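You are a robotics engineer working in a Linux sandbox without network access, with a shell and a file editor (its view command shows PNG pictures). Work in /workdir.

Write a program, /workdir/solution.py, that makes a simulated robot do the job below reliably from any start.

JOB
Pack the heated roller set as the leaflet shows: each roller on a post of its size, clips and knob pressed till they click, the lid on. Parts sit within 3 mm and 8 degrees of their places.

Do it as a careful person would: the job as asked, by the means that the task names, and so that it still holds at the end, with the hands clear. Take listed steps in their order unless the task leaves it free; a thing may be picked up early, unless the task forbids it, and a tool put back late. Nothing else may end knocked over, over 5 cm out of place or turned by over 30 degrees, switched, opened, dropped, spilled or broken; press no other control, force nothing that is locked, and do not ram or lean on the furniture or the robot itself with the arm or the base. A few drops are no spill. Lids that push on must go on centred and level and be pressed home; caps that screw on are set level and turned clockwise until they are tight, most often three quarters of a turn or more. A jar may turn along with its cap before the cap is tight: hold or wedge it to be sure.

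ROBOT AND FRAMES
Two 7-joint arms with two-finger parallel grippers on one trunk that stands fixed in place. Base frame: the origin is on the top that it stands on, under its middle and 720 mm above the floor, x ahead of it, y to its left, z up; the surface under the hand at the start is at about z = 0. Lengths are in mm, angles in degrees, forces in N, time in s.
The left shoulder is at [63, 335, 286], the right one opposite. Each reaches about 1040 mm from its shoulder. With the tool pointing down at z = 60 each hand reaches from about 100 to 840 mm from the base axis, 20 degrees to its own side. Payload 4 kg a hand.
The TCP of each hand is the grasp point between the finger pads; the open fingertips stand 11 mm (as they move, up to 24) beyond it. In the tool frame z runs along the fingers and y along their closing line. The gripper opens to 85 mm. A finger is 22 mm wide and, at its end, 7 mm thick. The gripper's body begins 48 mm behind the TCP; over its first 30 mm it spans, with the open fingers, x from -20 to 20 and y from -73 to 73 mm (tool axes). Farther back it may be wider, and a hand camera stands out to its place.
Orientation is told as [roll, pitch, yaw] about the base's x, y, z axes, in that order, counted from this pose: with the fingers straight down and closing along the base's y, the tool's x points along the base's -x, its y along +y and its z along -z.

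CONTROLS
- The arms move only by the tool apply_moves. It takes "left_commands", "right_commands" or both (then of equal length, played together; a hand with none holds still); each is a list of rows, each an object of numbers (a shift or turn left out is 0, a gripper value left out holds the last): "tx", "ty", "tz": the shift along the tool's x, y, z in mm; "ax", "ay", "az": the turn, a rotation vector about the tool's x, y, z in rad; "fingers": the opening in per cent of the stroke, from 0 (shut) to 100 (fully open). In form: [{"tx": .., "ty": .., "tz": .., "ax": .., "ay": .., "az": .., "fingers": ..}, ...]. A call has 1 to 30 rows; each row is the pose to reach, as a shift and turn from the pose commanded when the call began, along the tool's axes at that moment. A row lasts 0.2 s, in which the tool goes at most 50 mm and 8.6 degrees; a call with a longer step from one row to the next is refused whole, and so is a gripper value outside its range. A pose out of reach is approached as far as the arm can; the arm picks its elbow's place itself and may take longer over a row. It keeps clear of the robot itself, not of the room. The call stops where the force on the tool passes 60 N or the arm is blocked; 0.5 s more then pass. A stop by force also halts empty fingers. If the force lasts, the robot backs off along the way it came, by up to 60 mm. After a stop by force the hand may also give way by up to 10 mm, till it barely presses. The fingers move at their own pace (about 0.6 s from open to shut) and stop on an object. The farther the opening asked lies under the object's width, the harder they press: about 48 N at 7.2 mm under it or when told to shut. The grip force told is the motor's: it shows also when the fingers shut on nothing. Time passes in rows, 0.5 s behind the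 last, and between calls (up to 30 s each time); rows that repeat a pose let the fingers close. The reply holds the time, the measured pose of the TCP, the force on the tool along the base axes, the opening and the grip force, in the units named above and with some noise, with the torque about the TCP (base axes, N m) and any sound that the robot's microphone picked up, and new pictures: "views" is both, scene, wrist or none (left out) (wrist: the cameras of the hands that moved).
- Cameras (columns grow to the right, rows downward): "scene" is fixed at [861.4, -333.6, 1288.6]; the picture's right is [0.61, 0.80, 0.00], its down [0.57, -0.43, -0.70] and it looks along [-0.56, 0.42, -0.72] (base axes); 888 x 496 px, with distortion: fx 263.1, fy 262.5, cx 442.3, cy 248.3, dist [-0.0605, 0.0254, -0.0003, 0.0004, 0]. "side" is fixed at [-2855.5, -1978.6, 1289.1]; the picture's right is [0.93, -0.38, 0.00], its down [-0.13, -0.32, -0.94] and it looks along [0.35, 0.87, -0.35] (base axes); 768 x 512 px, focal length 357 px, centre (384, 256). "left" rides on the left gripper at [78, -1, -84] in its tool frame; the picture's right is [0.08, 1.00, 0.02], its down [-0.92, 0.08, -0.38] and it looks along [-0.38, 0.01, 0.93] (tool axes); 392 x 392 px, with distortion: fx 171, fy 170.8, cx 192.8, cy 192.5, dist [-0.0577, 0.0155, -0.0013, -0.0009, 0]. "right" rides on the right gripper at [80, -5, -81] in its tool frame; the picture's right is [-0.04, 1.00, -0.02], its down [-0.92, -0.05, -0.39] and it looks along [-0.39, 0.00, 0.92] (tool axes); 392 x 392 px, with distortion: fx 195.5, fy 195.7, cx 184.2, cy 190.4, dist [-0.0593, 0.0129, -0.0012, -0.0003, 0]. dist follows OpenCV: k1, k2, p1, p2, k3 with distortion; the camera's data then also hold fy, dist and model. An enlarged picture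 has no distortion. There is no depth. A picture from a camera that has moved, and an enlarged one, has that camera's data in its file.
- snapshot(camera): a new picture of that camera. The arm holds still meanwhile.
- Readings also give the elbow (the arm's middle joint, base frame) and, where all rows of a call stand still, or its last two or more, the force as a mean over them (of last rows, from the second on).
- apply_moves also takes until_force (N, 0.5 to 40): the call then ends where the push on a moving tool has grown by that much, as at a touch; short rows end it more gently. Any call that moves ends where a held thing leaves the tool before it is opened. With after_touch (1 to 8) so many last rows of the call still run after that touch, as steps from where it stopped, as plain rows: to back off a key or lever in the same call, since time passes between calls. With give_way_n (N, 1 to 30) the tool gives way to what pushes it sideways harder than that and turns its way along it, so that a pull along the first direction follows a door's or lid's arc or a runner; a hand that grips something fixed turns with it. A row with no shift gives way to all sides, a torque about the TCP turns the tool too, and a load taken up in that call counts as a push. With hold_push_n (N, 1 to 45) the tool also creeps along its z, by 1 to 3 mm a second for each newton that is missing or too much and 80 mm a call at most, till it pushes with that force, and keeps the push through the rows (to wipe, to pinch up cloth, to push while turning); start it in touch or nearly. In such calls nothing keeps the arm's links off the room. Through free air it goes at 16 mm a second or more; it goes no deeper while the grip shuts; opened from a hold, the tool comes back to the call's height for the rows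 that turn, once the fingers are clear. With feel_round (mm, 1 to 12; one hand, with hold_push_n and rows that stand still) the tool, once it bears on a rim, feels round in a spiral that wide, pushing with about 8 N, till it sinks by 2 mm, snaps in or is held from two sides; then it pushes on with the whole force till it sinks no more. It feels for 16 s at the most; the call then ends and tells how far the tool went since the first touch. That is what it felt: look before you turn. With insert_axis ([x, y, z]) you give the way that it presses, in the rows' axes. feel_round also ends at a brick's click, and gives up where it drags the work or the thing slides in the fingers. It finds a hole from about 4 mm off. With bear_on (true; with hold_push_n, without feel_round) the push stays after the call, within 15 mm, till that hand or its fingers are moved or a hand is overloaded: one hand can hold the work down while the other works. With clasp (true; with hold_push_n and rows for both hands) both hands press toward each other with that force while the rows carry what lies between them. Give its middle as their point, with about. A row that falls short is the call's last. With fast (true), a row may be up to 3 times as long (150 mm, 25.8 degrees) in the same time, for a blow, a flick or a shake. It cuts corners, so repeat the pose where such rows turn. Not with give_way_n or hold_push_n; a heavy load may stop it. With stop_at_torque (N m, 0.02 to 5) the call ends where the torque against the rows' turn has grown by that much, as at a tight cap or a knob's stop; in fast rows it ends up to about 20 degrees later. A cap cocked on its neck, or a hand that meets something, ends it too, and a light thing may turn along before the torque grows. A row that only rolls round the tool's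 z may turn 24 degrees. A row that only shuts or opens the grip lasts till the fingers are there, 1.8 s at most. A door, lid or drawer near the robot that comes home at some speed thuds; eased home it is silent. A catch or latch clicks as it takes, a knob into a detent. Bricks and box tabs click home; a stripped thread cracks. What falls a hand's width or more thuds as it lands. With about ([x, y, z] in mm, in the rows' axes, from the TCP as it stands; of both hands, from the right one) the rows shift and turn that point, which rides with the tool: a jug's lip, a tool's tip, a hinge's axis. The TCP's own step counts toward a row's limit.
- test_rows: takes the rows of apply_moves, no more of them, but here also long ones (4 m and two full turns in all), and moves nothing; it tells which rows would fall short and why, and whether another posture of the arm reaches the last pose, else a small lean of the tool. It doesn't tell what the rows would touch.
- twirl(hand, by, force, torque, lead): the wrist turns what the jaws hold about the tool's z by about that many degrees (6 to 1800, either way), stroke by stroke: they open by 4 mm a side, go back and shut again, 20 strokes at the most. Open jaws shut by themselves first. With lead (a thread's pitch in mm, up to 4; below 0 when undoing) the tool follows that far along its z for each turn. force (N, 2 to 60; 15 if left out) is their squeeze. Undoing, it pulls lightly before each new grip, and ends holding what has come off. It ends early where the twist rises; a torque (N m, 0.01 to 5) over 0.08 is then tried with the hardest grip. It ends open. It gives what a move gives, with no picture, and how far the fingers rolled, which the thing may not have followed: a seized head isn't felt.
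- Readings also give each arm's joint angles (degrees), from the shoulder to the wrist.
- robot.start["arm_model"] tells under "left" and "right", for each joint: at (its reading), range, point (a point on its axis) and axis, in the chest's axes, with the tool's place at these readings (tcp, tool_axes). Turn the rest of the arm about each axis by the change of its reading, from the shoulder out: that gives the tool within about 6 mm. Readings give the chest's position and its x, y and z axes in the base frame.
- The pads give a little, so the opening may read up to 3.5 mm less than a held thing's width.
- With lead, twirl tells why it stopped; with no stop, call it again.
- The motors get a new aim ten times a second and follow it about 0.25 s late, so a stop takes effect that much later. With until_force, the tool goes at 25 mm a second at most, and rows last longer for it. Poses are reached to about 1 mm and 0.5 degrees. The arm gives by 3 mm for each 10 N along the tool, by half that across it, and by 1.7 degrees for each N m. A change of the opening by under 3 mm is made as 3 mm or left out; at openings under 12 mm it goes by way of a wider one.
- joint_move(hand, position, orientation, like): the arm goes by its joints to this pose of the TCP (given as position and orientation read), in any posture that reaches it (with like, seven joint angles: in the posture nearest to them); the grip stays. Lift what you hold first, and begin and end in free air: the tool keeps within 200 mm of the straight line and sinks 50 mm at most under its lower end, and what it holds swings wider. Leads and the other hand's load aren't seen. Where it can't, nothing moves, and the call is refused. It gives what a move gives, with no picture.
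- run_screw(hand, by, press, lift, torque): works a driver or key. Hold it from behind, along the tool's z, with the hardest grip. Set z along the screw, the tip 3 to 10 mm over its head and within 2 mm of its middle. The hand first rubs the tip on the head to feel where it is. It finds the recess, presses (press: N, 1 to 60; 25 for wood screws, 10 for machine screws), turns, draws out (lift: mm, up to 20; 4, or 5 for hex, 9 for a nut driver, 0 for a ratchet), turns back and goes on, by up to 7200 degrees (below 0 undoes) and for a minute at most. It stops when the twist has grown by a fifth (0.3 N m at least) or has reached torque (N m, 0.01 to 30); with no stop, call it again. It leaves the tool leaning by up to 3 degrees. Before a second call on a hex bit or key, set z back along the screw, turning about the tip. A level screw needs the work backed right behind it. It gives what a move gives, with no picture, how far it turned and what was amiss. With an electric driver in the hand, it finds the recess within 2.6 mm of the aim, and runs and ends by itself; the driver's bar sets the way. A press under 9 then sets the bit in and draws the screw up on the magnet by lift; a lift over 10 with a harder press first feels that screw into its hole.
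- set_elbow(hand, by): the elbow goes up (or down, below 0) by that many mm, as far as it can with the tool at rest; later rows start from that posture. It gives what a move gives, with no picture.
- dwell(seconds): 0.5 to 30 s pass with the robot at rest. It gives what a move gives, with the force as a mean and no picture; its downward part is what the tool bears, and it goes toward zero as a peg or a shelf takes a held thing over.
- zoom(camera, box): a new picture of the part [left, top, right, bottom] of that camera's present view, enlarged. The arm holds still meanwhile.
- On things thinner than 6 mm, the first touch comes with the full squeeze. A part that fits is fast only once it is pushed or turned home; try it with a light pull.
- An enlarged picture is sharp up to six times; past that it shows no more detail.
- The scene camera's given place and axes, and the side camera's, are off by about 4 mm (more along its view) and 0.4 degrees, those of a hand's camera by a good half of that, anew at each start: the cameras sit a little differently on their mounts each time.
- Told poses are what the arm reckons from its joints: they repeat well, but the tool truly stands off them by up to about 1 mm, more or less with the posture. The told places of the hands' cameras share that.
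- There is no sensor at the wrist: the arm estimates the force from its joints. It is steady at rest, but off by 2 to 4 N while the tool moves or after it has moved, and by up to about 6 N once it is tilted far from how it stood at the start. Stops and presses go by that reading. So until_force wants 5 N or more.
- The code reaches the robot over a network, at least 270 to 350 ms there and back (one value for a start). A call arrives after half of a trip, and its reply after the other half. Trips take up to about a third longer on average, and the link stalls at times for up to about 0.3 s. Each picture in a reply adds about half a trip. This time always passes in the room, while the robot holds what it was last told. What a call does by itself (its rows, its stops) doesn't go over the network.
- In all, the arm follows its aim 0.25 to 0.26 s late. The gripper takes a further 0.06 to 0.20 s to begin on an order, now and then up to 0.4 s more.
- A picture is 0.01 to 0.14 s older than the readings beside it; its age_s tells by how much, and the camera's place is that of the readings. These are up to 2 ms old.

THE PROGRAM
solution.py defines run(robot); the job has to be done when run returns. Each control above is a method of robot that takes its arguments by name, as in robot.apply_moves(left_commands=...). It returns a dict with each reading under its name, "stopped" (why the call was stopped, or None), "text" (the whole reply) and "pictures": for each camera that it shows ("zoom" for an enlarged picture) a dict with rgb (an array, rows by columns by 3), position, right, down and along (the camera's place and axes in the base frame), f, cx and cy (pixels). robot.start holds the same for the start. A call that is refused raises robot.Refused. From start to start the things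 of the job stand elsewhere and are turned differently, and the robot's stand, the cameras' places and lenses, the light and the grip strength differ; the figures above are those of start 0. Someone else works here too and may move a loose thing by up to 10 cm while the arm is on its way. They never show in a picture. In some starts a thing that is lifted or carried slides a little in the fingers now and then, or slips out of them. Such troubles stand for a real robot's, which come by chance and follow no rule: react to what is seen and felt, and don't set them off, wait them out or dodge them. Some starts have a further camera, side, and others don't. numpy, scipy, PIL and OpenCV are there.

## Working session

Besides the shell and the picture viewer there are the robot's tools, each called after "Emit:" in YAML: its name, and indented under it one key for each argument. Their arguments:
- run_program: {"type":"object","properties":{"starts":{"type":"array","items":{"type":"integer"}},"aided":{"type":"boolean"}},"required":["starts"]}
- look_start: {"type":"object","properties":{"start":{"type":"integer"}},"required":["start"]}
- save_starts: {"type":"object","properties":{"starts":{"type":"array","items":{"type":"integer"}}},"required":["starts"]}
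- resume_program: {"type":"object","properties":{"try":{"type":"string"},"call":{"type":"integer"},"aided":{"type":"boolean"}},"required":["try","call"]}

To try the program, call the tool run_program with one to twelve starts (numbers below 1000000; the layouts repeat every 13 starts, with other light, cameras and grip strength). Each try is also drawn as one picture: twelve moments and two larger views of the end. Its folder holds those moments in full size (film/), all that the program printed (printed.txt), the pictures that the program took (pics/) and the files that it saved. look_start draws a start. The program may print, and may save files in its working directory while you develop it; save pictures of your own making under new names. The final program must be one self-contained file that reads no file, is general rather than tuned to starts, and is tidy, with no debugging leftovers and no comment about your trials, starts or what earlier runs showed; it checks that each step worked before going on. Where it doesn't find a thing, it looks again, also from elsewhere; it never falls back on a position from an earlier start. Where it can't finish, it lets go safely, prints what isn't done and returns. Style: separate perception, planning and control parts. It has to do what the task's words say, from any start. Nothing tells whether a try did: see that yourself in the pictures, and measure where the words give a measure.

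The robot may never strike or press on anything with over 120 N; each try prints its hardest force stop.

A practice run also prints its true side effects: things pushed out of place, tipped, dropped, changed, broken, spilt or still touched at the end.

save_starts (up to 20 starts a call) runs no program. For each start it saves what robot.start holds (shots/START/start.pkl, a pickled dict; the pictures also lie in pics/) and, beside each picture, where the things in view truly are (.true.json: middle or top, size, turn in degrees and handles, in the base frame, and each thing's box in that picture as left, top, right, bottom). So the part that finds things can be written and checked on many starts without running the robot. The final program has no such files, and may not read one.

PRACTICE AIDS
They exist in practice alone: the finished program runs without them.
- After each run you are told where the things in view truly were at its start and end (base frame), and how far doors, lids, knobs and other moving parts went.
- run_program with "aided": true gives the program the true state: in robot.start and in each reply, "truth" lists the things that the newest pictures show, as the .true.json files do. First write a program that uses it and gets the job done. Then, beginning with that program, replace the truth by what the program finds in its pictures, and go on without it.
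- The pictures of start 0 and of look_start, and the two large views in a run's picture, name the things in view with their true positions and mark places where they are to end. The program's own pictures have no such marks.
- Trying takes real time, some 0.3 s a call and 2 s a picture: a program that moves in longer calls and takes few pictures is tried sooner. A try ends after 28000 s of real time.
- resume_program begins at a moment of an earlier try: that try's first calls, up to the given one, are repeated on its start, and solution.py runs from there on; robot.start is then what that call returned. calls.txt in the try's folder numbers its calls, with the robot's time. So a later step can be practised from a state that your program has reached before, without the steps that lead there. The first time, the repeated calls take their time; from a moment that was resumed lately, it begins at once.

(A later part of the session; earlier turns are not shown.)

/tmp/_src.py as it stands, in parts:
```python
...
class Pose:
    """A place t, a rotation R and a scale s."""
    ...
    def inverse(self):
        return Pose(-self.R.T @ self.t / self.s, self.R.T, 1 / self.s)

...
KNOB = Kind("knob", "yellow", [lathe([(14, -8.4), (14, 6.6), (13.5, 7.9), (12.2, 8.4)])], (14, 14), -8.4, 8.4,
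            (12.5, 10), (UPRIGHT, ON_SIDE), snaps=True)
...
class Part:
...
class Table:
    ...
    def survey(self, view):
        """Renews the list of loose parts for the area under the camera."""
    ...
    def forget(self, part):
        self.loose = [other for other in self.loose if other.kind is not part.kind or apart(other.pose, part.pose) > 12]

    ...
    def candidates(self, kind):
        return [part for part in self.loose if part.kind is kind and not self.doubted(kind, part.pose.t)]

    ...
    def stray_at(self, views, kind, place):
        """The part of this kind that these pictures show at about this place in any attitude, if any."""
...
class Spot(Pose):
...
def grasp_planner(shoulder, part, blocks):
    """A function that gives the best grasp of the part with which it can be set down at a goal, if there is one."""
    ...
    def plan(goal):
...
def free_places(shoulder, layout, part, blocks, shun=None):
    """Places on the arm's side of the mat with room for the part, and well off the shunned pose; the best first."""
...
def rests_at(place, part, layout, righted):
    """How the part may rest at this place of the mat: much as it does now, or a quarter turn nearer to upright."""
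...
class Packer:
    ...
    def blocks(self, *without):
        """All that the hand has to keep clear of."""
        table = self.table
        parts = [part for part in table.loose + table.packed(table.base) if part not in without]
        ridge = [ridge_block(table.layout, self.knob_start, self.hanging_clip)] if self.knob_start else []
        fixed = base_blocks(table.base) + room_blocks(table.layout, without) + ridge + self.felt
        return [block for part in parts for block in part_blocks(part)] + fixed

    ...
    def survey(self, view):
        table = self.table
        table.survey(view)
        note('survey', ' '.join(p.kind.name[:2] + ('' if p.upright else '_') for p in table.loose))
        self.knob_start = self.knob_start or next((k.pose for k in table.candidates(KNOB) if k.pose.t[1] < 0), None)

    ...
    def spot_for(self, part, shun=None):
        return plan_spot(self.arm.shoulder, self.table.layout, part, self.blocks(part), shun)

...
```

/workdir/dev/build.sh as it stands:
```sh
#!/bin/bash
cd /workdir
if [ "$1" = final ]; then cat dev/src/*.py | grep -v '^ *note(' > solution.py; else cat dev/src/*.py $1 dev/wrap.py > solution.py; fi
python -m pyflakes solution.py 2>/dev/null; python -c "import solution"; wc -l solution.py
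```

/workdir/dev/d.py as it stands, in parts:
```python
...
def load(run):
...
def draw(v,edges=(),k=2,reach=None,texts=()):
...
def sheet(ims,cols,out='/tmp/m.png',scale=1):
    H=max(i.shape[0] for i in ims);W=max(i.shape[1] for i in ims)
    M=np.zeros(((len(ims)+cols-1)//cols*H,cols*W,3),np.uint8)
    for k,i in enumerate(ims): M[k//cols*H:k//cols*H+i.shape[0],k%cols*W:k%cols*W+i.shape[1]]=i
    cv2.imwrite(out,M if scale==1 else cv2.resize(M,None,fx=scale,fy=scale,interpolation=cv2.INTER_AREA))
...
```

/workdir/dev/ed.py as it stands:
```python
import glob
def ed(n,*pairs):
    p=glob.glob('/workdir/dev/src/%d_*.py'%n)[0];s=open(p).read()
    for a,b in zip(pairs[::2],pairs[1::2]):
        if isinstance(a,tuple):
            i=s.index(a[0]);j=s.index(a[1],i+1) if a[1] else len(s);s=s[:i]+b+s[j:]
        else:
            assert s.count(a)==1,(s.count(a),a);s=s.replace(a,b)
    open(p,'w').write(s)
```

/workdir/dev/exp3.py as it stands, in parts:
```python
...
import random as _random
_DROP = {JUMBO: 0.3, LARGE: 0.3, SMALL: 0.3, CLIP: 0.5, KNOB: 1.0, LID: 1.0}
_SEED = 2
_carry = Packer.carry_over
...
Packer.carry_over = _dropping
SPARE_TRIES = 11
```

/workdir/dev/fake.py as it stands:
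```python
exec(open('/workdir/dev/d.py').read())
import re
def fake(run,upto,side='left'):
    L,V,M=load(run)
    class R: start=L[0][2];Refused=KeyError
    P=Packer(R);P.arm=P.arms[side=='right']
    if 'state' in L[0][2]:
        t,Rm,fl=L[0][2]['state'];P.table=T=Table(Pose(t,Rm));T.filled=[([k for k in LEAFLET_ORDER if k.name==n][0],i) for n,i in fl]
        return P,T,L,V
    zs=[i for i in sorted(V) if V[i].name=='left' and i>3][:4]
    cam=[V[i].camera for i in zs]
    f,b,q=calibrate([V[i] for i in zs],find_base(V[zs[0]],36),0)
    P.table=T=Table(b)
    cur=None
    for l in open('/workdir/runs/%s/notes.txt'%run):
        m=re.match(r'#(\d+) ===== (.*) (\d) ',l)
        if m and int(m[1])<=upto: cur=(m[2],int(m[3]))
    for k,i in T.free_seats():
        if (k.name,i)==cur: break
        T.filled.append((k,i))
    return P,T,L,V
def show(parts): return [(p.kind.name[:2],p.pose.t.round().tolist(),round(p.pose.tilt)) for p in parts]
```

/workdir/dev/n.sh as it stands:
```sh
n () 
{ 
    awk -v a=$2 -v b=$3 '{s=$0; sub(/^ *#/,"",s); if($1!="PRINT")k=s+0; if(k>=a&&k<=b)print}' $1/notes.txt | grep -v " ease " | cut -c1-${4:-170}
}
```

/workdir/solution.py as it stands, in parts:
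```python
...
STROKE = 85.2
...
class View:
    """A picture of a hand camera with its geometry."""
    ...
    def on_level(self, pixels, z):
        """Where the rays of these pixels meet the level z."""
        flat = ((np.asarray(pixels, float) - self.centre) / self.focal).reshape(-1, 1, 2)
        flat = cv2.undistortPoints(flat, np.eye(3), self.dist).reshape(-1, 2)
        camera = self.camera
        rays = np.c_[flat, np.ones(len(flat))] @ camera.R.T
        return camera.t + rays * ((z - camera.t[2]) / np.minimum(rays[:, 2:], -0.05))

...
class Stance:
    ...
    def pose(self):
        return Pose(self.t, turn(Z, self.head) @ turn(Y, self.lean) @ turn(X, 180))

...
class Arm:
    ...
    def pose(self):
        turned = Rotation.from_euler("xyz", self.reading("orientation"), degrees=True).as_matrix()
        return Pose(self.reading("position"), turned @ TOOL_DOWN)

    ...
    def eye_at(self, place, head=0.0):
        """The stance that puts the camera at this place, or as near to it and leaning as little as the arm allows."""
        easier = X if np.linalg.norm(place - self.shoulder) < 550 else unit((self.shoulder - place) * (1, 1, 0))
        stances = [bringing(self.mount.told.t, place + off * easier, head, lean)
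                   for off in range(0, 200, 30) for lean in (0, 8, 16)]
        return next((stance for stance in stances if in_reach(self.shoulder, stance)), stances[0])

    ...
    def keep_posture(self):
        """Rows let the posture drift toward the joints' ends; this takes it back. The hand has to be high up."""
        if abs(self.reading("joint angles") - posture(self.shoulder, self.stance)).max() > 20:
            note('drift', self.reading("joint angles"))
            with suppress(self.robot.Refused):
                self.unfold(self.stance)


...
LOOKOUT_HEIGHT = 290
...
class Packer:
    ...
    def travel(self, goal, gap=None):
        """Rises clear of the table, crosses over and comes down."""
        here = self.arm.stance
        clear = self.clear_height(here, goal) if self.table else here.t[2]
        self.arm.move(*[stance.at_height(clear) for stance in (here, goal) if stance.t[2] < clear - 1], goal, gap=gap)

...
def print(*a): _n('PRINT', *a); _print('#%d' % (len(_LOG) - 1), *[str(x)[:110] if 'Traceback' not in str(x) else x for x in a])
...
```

```bash
cd /workdir/dev; cat > /tmp/e.py <<'E'
from ed import ed
ed(5,'''    def snapshot(self):''','''    def framing(self, tool):
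        """A view whose geometry, though not its picture, is the camera's at this tool pose."""
        camera = tool @ self.mount.told
        right, down, along = camera.R.T
        return View({**self.lens, "position": camera.t, "right": right, "down": down, "along": along}, self.mount, self.gap)

    def foresight(self, depth):
        """How far ahead the camera sees at that depth under it, with the fingers pointing down."""
        view = self.framing(self.rest.pose)
        return (view.on_level((view.centre[0], 0), view.camera.t[2] - depth)[0] - view.camera.t)[0]

    def snapshot(self):''',
('''        camera = self.pose @ self.mount.told
''','''        pixels, full ='''),'''        view = self.framing(self.pose)
''')
ed(6,'''        """A picture from high up, taken by this hand or else by the nearer one."""''','''        """A picture from high up, taken by this hand or else by the nearer one. A narrow lens is held farther ahead."""''',
'''        self.travel(self.arm.eye_at(place), STROKE)
        self.arm.keep_posture()''','''        ahead = np.clip(125 - self.arm.foresight(LOOKOUT_HEIGHT - 25), 0, 60)
        self.travel(self.arm.eye_at(place + ahead * X), STROKE)
        self.arm.keep_posture()''')
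E
PYTHONPATH=. python /tmp/e.py; ./build.sh final; cat > t14.py <<'E'
exec(open('fake.py').read())
P,T,L,V=fake('030_start38',157,'left')
print([a.foresight(265) for a in P.arms])
E
python t14.py; cd ..; python - <<'E'
import re,ast
s=open('solution.py').read()
names=set(re.findall(r'def (\w+)',s))|set(re.findall(r'\b([A-Z][A-Z_]+)\b',s))|set(re.findall(r'self\.(\w+) *=',s))
print([n for n in names if len(re.findall(r'\b%s\b'%n,s))<2])
print([(i+1,len(l)) for i,l in enumerate(s.split('\n')) if len(l)>120].__len__(), max(map(len,s.split('\n'))))
E
cat > dev/ends.py <<'E'
# montage of each run's last views: knob seated, lid seated
exec(open('/workdir/dev/d.py').read())
ims=[]
for run in sorted(glob.glob('/workdir/runs/%s_*'%sys.argv[1])):
    f=sorted(glob.glob(run+'/pics/*.png'))
    for g in (f[-1],):
        im=cv2.imread(g);cv2.putText(im,run.split('_')[-1],(4,16),0,0.55,(0,255,255),2);ims.append(im)
sheet(ims,int(sys.argv[2]))
E
python dev/ends.py 030 3; ls runs/030_start38/pics | tail -4; ls runs/030_start38/pics | wc -l
```

```text
2072 solution.py
[np.float64(70.59236985993414), np.float64(81.34542550927824)]
['INTER_NEAREST', 'INTER_AREA', '__matmul__', 'MORPH_ELLIPSE', '__call__']
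26 126
490_zoom.json
490_zoom.png
493_zoom.json
493_zoom.png
324
```

View /tmp/m.png

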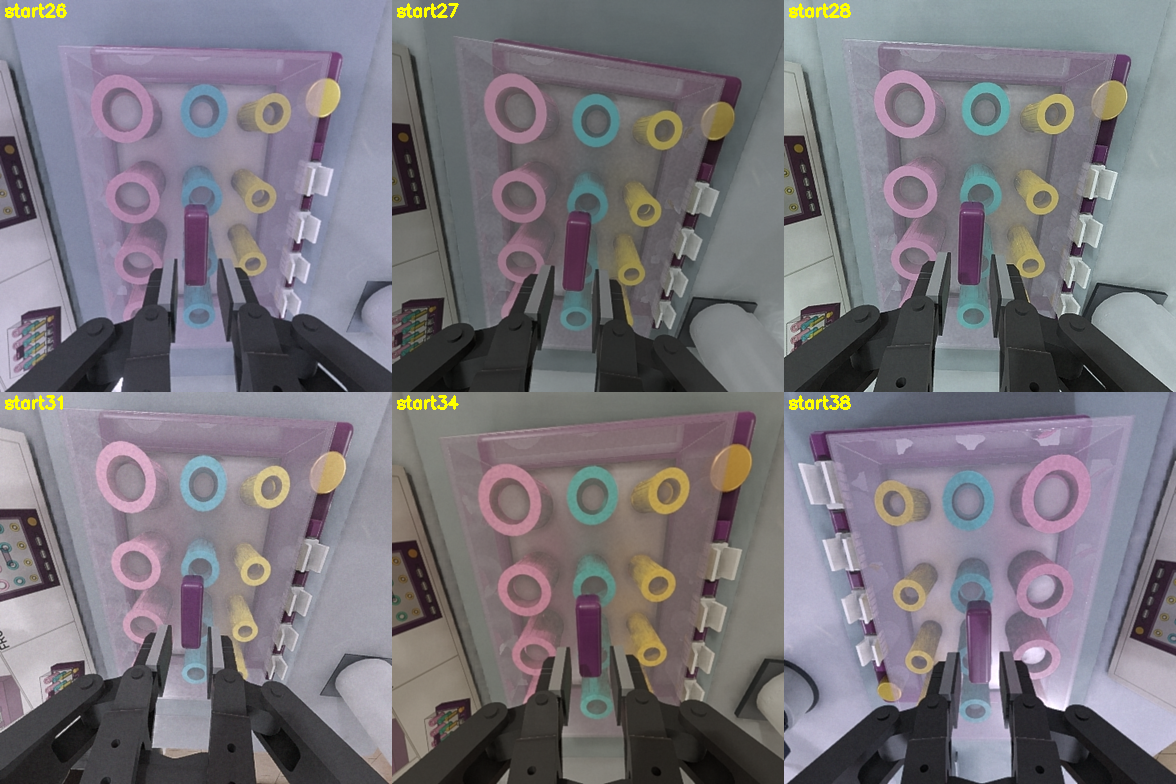

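```bash
cd /workdir/dev; rm -rf src_bak5; cp -r src src_bak5; sed -i 's/^_SEED = 2/_SEED = 3/; s/^SPARE_TRIES = 11/SPARE_TRIES = 12/; s/JUMBO: 0.3, LARGE: 0.3, SMALL: 0.3/JUMBO: 0.25, LARGE: 0.25, SMALL: 0.25/' exp3.py; ./build.sh dev/exp3.py
```

```text
2162 solution.py
```

Emit:
run_program:
  starts: [38,28,31]
  aided: true

```text
start 38: the program ran to its end; ended at 1412 s after 666 calls; force stops 0; side effects: none; picture: runs/031_start38/film.png
truly, at the start (base frame, mm): jumbo heated roller middle [235.0, 397.0, 37.0], turned -154.0 degrees; jumbo heated roller middle [310.0, 304.0, 37.0], turned 3.0 degrees; jumbo heated roller middle [365.0, 396.0, 37.0], turned -64.0 degrees; jumbo heated roller middle [417.0, 412.0, 37.0], turned -125.0 degrees; large heated roller middle [262.0, 318.0, 37.0], turned -162.0 degrees; large heated roller middle [302.0, 402.0, 37.0], turned -95.0 degrees; large heated roller middle [363.0, 304.0, 37.0], turned -150.0 degrees; large heated roller middle [440.0, 303.0, 37.0], turned -14.0 degrees; small heated roller middle [263.0, 361.0, 37.0], turned -71.0 degrees; small heated roller middle [315.0, 345.0, 37.0], turned 12.0 degrees; small heated roller middle [376.0, 344.0, 37.0], turned -165.0 degrees; small heated roller middle [413.0, 361.0, 37.0], turned 99.0 degrees; roller set lid middle [364.0, -265.0, 52.0], turned 88.0 degrees; butterfly clip middle [239.0, -156.0, 23.0], turned 78.0 degrees; butterfly clip middle [241.0, -203.0, 23.0], turned 94.0 degrees; butterfly clip middle [261.0, -268.0, 23.0], turned 93.0 degrees
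truly, at the end (base frame, mm): jumbo heated roller middle [352.0, 215.0, 73.0], turned -104.0 degrees; jumbo heated roller middle [350.0, 159.0, 73.0], turned -11.0 degrees; jumbo heated roller middle [345.0, 47.0, 73.0], turned -67.0 degrees; jumbo heated roller middle [348.0, 103.0, 73.0], turned -124.0 degrees; large heated roller middle [300.0, 161.0, 73.0], turned -113.0 degrees; large heated roller middle [296.0, 48.0, 73.0], turned -97.0 degrees; large heated roller middle [298.0, 105.0, 73.0], turned -175.0 degrees; large heated roller middle [302.0, 217.0, 73.0], turned 22.0 degrees; small heated roller middle [254.0, 106.0, 73.0], turned -70.0 degrees; small heated roller middle [256.0, 162.0, 73.0], turned -68.0 degrees; small heated roller middle [252.0, 50.0, 73.0], turned -160.0 degrees; small heated roller middle [258.0, 218.0, 73.0], turned -23.0 degrees; roller set lid middle [304.0, 133.0, 88.0], turned 88.0 degrees; butterfly clip middle [204.0, 234.0, 65.0], turned 88.0 degrees; butterfly clip middle [202.0, 189.0, 65.0], turned 89.0 degrees; butterfly clip middle [199.0, 101.0, 65.0], turned -92.0 degrees
#89 Setback with the jumbo roller: DROP row 13
#161 Setback with the large roller: DROP row 8
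#252 Setback with the small roller: DROP row 5
#419 Setback with the clip: DROP row 6
#459 Setback with the clip: DROP row 4
#502 Setback with the clip: DROP row 10
#583 Setback with the knob: DROP row 28
#626 Setback with the lid: DROP row 20
#666 The set is packed.

start 28: the program ran to its end; ended at 2279 s after 860 calls; force stops 0; side effects: none; picture: runs/031_start28/film.png
truly, at the start (base frame, mm): jumbo heated roller middle [217.0, 439.0, 35.0], turned 169.0 degrees; jumbo heated roller middle [297.0, 357.0, 35.0], turned -168.0 degrees; jumbo heated roller middle [320.0, 465.0, 35.0], turned 168.0 degrees; jumbo heated roller middle [374.0, 475.0, 35.0], turned 32.0 degrees; large heated roller middle [218.0, 345.0, 35.0], turned -12.0 degrees; large heated roller middle [268.0, 440.0, 35.0], turned 163.0 degrees; large heated roller middle [353.0, 353.0, 35.0], turned 125.0 degrees; large heated roller middle [396.0, 345.0, 35.0], turned 154.0 degrees; small heated roller middle [200.0, 398.0, 35.0], turned 42.0 degrees; small heated roller middle [299.0, 413.0, 35.0], turned -164.0 degrees; small heated roller middle [335.0, 421.0, 35.0], turned -151.0 degrees; small heated roller middle [384.0, 407.0, 35.0], turned 143.0 degrees; roller set lid middle [428.0, -197.0, 51.0], turned 98.0 degrees; butterfly clip middle [278.0, -122.0, 22.0], turned 109.0 degrees; butterfly clip middle [309.0, -164.0, 26.0], turned 97.0 degrees; butterfly clip middle [300.0, -216.0, 22.0], turned 103.0 degrees
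truly, at the end (base frame, mm): jumbo heated roller middle [356.0, 163.0, 71.0], turned 99.0 degrees; jumbo heated roller middle [349.0, 218.0, 71.0], turned 118.0 degrees; jumbo heated roller middle [342.0, 274.0, 71.0], turned -2.0 degrees; jumbo heated roller middle [362.0, 107.0, 71.0], turned -38.0 degrees; large heated roller middle [292.0, 267.0, 71.0], turned -13.0 degrees; large heated roller middle [299.0, 212.0, 71.0], turned 162.0 degrees; large heated roller middle [307.0, 156.0, 71.0], turned 165.0 degrees; large heated roller middle [313.0, 100.0, 71.0], turned 156.0 degrees; small heated roller middle [249.0, 262.0, 71.0], turned 87.0 degrees; small heated roller middle [263.0, 151.0, 71.0], turned -161.0 degrees; small heated roller middle [256.0, 207.0, 71.0], turned -171.0 degrees; small heated roller middle [270.0, 95.0, 71.0], turned 143.0 degrees; roller set lid middle [476.0, -198.0, 51.0], turned 97.0 degrees; butterfly clip middle [210.0, 137.0, 64.0], turned 97.0 degrees; butterfly clip middle [194.0, 269.0, 64.0], turned 97.0 degrees; butterfly clip middle [199.0, 225.0, 64.0], turned 97.0 degrees
#29 Setback with the jumbo roller: the jumbo roller has moved
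#45 Setback with the jumbo roller: DROP row 5
#78 Setback with the jumbo roller: DROP row 14
#184 Setback with the jumbo roller: DROP row 14
#223 Setback with the jumbo roller: the jumbo roller cannot be set down as it is held
#374 Setback with the small roller: DROP row 8
#425 Setback with the small roller: DROP row 13
#479 Setback with the clip: DROP row 4
#604 Setback with the knob: DROP row 12
#624 Setback with the knob: DROP row 6
#666 Setback with the knob: there is no room to move the knob
#687 Setback with the knob: there is no room to move the knob
#708 Setback with the knob: there is no room to move the knob
#730 Setback with the knob: there is no room to move the knob
#751 Setback with the knob: there is no room to move the knob
#772 Setback with the knob: there is no room to move the knob
#793 Setback with the knob: there is no room to move the knob
#814 Setback with the knob: there is no room to move the knob
#836 Setback with the knob: there is no room to move the knob
#857 Setback with the knob: there is no room to move the knob
#860 Not packed: knob, lid

start 31: the program ran to its end; ended at 1295 s after 600 calls; force stops 0; side effects: none; picture: runs/031_start31/film.png
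truly, at the start (base frame, mm): jumbo heated roller middle [270.0, 441.0, 40.0], turned 107.0 degrees; jumbo heated roller middle [361.0, 341.0, 40.0], turned -16.0 degrees; jumbo heated roller middle [393.0, 451.0, 40.0], turned 137.0 degrees; jumbo heated roller middle [463.0, 443.0, 40.0], turned 134.0 degrees; large heated roller middle [285.0, 351.0, 40.0], turned -176.0 degrees; large heated roller middle [344.0, 452.0, 40.0], turned 122.0 degrees; large heated roller middle [433.0, 343.0, 40.0], turned -22.0 degrees; large heated roller middle [486.0, 334.0, 40.0], turned -173.0 degrees; small heated roller middle [311.0, 394.0, 40.0], turned 34.0 degrees; small heated roller middle [376.0, 391.0, 40.0], turned -136.0 degrees; small heated roller middle [421.0, 390.0, 40.0], turned 153.0 degrees; small heated roller middle [459.0, 391.0, 40.0], turned -87.0 degrees; roller set lid middle [478.0, -221.0, 56.0], turned 94.0 degrees; butterfly clip middle [356.0, -135.0, 31.0], turned 94.0 degrees; butterfly clip middle [359.0, -183.0, 31.0], turned 93.0 degrees; butterfly clip middle [340.0, -226.0, 27.0], turned 90.0 degrees
truly, at the end (base frame, mm): jumbo heated roller middle [416.0, 200.0, 76.0], turned 79.0 degrees; jumbo heated roller middle [425.0, 88.0, 76.0], turned -24.0 degrees; jumbo heated roller middle [411.0, 257.0, 76.0], turned -122.0 degrees; jumbo heated roller middle [421.0, 145.0, 76.0], turned 115.0 degrees; large heated roller middle [366.0, 196.0, 76.0], turned -175.0 degrees; large heated roller middle [362.0, 252.0, 76.0], turned 17.0 degrees; large heated roller middle [371.0, 140.0, 76.0], turned -2.0 degrees; large heated roller middle [375.0, 84.0, 76.0], turned -154.0 degrees; small heated roller middle [331.0, 81.0, 76.0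], turned 33.0 degrees; small heated roller middle [382.0, 268.0, 82.0], turned -131.0 degrees; small heated roller middle [327.0, 137.0, 76.0], turned 154.0 degrees; small heated roller middle [322.0, 193.0, 76.0], turned -86.0 degrees; roller set lid middle [478.0, -221.0, 56.0], turned 94.0 degrees; butterfly clip middle [356.0, -135.0, 31.0], turned 94.0 degrees; butterfly clip middle [359.0, -183.0, 31.0], turned 93.0 degrees; butterfly clip middle [340.0, -226.0, 27.0], turned 90.0 degrees
#33 Setback with the jumbo roller: DROP row 20
#84 Setback with the jumbo roller: DROP row 6
#122 Setback with the jumbo roller: the jumbo roller has moved
#236 Setback with the large roller: DROP row 7
#366 Setback with the small roller: DROP row 11
#385 Setback with the small roller: there is no room to move the small roller
#439 Setback with the small roller: there is no room to move the small roller
#453 Setback with the small roller: there is no room to move the small roller
#466 Setback with the small roller: there is no room to move the small roller
#479 Setback with the small roller: there is no room to move the small roller
#492 Setback with the small roller: there is no room to move the small roller
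#505 Setback with the small roller: there is no room to move the small roller
#518 Setback with the small roller: there is no room to move the small roller
#531 Setback with the small roller: there is no room to move the small roller
#545 Setback with the small roller: there is no room to move the small roller
#558 Setback with the small roller: there is no room to move the small roller
#571 Setback with the small roller: there is no room to move the small roller
#584 Setback with the small roller: there is no room to move the small roller
#597 Setback with the small roller: there is no room to move the small roller
#600 Not packed: small roller, clip, clip, clip, clip, knob, lid
```

```bash
cd /workdir/runs; . ../dev/n.sh; n 031_start28 596 690 140 | grep "stray\|aside\|take\|DROP\|survey" | head -16; echo; n 031_start31 366 455 140 | grep "stray\|aside\|take\|====" | head -16; cd ../dev; cat > t14.py <<'E'
exec(open('fake.py').read())
ims=[]
for run,i in (('031_start28',687),('031_start31',385)):
    L,V,M=load(run);s=max(j for j in V if j<=i and V[j].kind=='snapshot');z=[j for j in V if j<=i][-3]
    ims+=[draw(V[s],k=1),draw(V[z],k=1)]
sheet(ims,4,scale=0.85)
E
python t14.py
```

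```text
#596 survey kn li
#600 take knob [ 328.77 -329.96   14.22] [-0.21 -0.05 -0.9 ] 0.0 0.0 0.917 grasp 80.0 -8 12.631
#603 DROP knob row 12 of 29
PRINT Setback with the knob: DROP row 12
#611 survey kn li
#614 survey li
#618 aside lid [ 427.76 -197.27   85.38] 0.0 [ 475.71 -197.28   87.12] 0.0
#620 take lid [ 427.83 -197.18   85.07] [ 0.07  0.09 -0.31] 7.985 0.0 0.913 grasp -82.046 0 14.02 | vs truth [-0.17 -0.18 -0.43] 98.0 0
#623 DROP lid row 6 of 9
PRINT Setback with the knob: DROP row 6
#631 survey li
#633 survey kn li
#635 survey li
#639 aside lid [ 428.79 -195.67   85.43] 0.0 [ 475.71 -197.28   87.12] 0.0
#641 take lid [ 428.68 -195.45   84.86] [-0.11  0.22 -0.57] 8.454 0.0 0.938 grasp -81.76 0 14.024 | vs truth [-0.32  0.55 -0.64] 98.0 0
#652 survey kn li

#366 ===== small roller 1 735.8
#377 stray small roller [381.95 267.59  81.44] [ 0.05 -0.1   0.99] 1.344 | vs truth [-0.05 -0.41 -0.56] -131.0 6
#385 stray small roller [381.9  267.54  81.59] [ 0.05 -0.1   0.99] 1.429 | vs truth [-0.1  -0.46 -0.41] -131.0 6
#385 ===== small roller 1 771.4
#396 take small roller [421.51 389.65  39.8 ] [-0.04 -0.04 -0.86] -0.0 0.0 0.735 grasp 0.0 0 16.0 | vs truth [ 0.51 -0.35 -0.2 ] 153.0 0
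#408 ===== small roller 2 814.0
#415 take small roller [459.01 390.78  39.67] [-0.06 -0.11 -0.91] -0.0 0.0 0.8 grasp 0.0 0 16.0 | vs truth [ 0.01 -0.22 -0.33] -87.0 0
#428 ===== small roller 3 850.2
#439 stray small roller [381.93 267.61  81.77] [ 0.05 -0.1   0.99] 1.478 | vs truth [-0.07 -0.39 -0.23] -131.0 6
#439 ===== small roller 3 878.4
#453 stray small roller [381.91 267.71  81.44] [ 0.05 -0.1   0.99] 1.504 | vs truth [-0.09 -0.29 -0.56] -131.0 6
#453 ===== small roller 3 913.2
```

View /tmp/m.png

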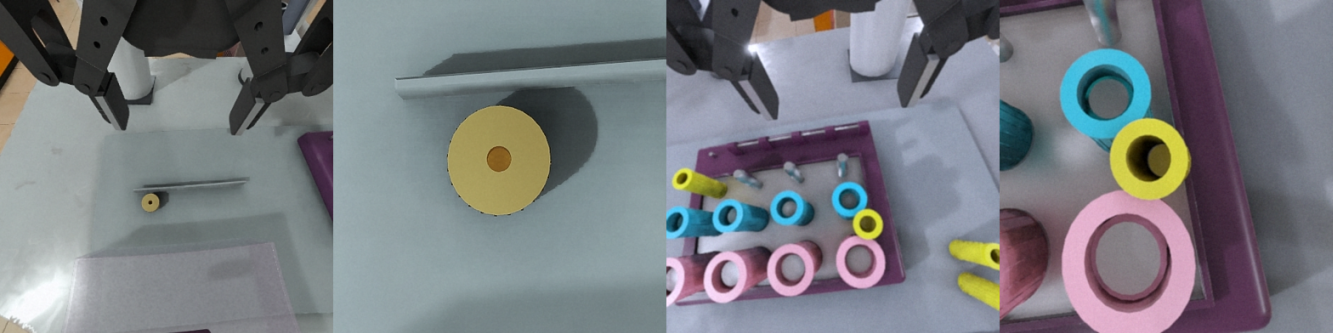

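```bash
cd /workdir/dev; grep "take clip\|stray knob" ../runs/031_start28/notes.txt | cut -c1-100 | head -8; cat > t14.py <<'E'
exec(open('fake.py').read())
P,T,L,V=fake('031_start28',687,'right')
P.knob_start=Pose(np.array([328.77,-329.96,14.2]))
s=max(j for j in V if j<=687 and V[j].kind=='snapshot');T.survey(V[652]);T.survey(V[s]);k=T.candidates(KNOB)[0];T.forget(k)
p=T.stray_at([V[j] for j in (683,685,687)],KNOB,k.pose.t);T.loose.append(p);print(show(T.loose),T.layout.inverse(p.pose.t),T.layout.inverse(P.knob_start.t))
for hc in (None,Pose(np.array([309,-164,26.]))):
    P.hanging_clip=hc;B=P.blocks(p);pl=free_places(P.arm.shoulder,T.layout,p,B);plan=grasp_planner(P.arm.shoulder,p,B)
    print([T.layout.inverse(q)[:2].round().tolist() for q in pl])
    for r in (True,False): print(r,[sum(plan(s) is not None for s in rests_at(q,p,T.layout,r)) for q in pl])
    print('next',[sum(grasp_planner(P.arm.shoulder,m,B)(s) is not None for s in rests_at(q,m,T.layout,True)) for q in pl for m in [Part(KNOB,rests_at(q,p,T.layout,False)[0])]],P.spot_for(p))
E
python t14.py | cut -c1-260
```

```text
#475 take clip [ 278.18 -121.36   22.13] [ 0.   -0.12 -0.97] 19.264 0.0 0.894 grasp 19.243 24 9.985 
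#493 take clip [ 309.65 -163.41   27.18] [-0.01 -0.15 -0.41] 7.083 0.0 0.911 grasp 7.102 24 6.731 | 
#515 take clip [ 300.2  -215.76   22.36] [-0.03 -0.06 -1.15] 12.987 0.0 0.921 grasp 12.918 0 13.26 |
#536 take clip [ 335.53 -257.17   22.64] [-0.08  0.18 -0.48] 17.117 0.0 0.939 grasp 17.123 0 9.441
#563 take clip [274.85 -82.12  12.33] [-0.09  0.02 -1.02] -221.622 84.682 0.967 grasp 138.514 40 4.3
#579 take clip [351.37 -10.93  22.03] [-0.08 -0.13 -1.19] -199.79 0.0 0.922 grasp -19.825 0 13.176 |
#658 stray knob [ 342.15 -250.41   15.55] [ 0.03 -0.01  1.  ] 1.4
#666 stray knob [ 342.36 -250.5    16.07] [-0. -0.  1.] 1.411
stray knob [ 342.39 -250.33   15.94] [ 0.01 -0.03  1.  ] 1.42
socket 0.479 1.0
[('kn', [342.0, -250.0, 16.0], 178)] [ -19.08 -436.13  -25.97] [ -42.41 -513.47  -27.71]
[[120.0, -420.0], [100.0, -340.0], [80.0, -280.0], [40.0, -220.0], [120.0, -240.0], [60.0, -380.0], [-20.0, -200.0]]
True [0, 0, 0, 0, 0, 0, 0]
False [1, 1, 1, 1, 1, 1, 1]
next [0, 0, 0, 4, 4, 0, 2] Spot(t=array([374.39, -28.57,  14.71]), R=array([[-0.12,  0.99,  0.  ],
       [ 0.99,  0.12,  0.  ],
       [ 0.  ,  0.  , -1.  ]]), s=np.float64(1.0000000039771937))
[[120.0, -420.0], [100.0, -340.0], [80.0, -280.0], [40.0, -220.0], [120.0, -240.0], [60.0, -380.0], [40.0, -320.0]]
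True [0, 0, 0, 0, 0, 0, 0]
False [1, 1, 1, 1, 1, 1, 1]
next [0, 0, 0, 4, 4, 0, 0] Spot(t=array([374.39, -28.57,  14.71]), R=array([[-0.12,  0.99,  0.  ],
       [ 0.99,  0.12,  0.  ],
       [ 0.  ,  0.  , -1.  ]]), s=np.float64(1.0000000039771937))
```

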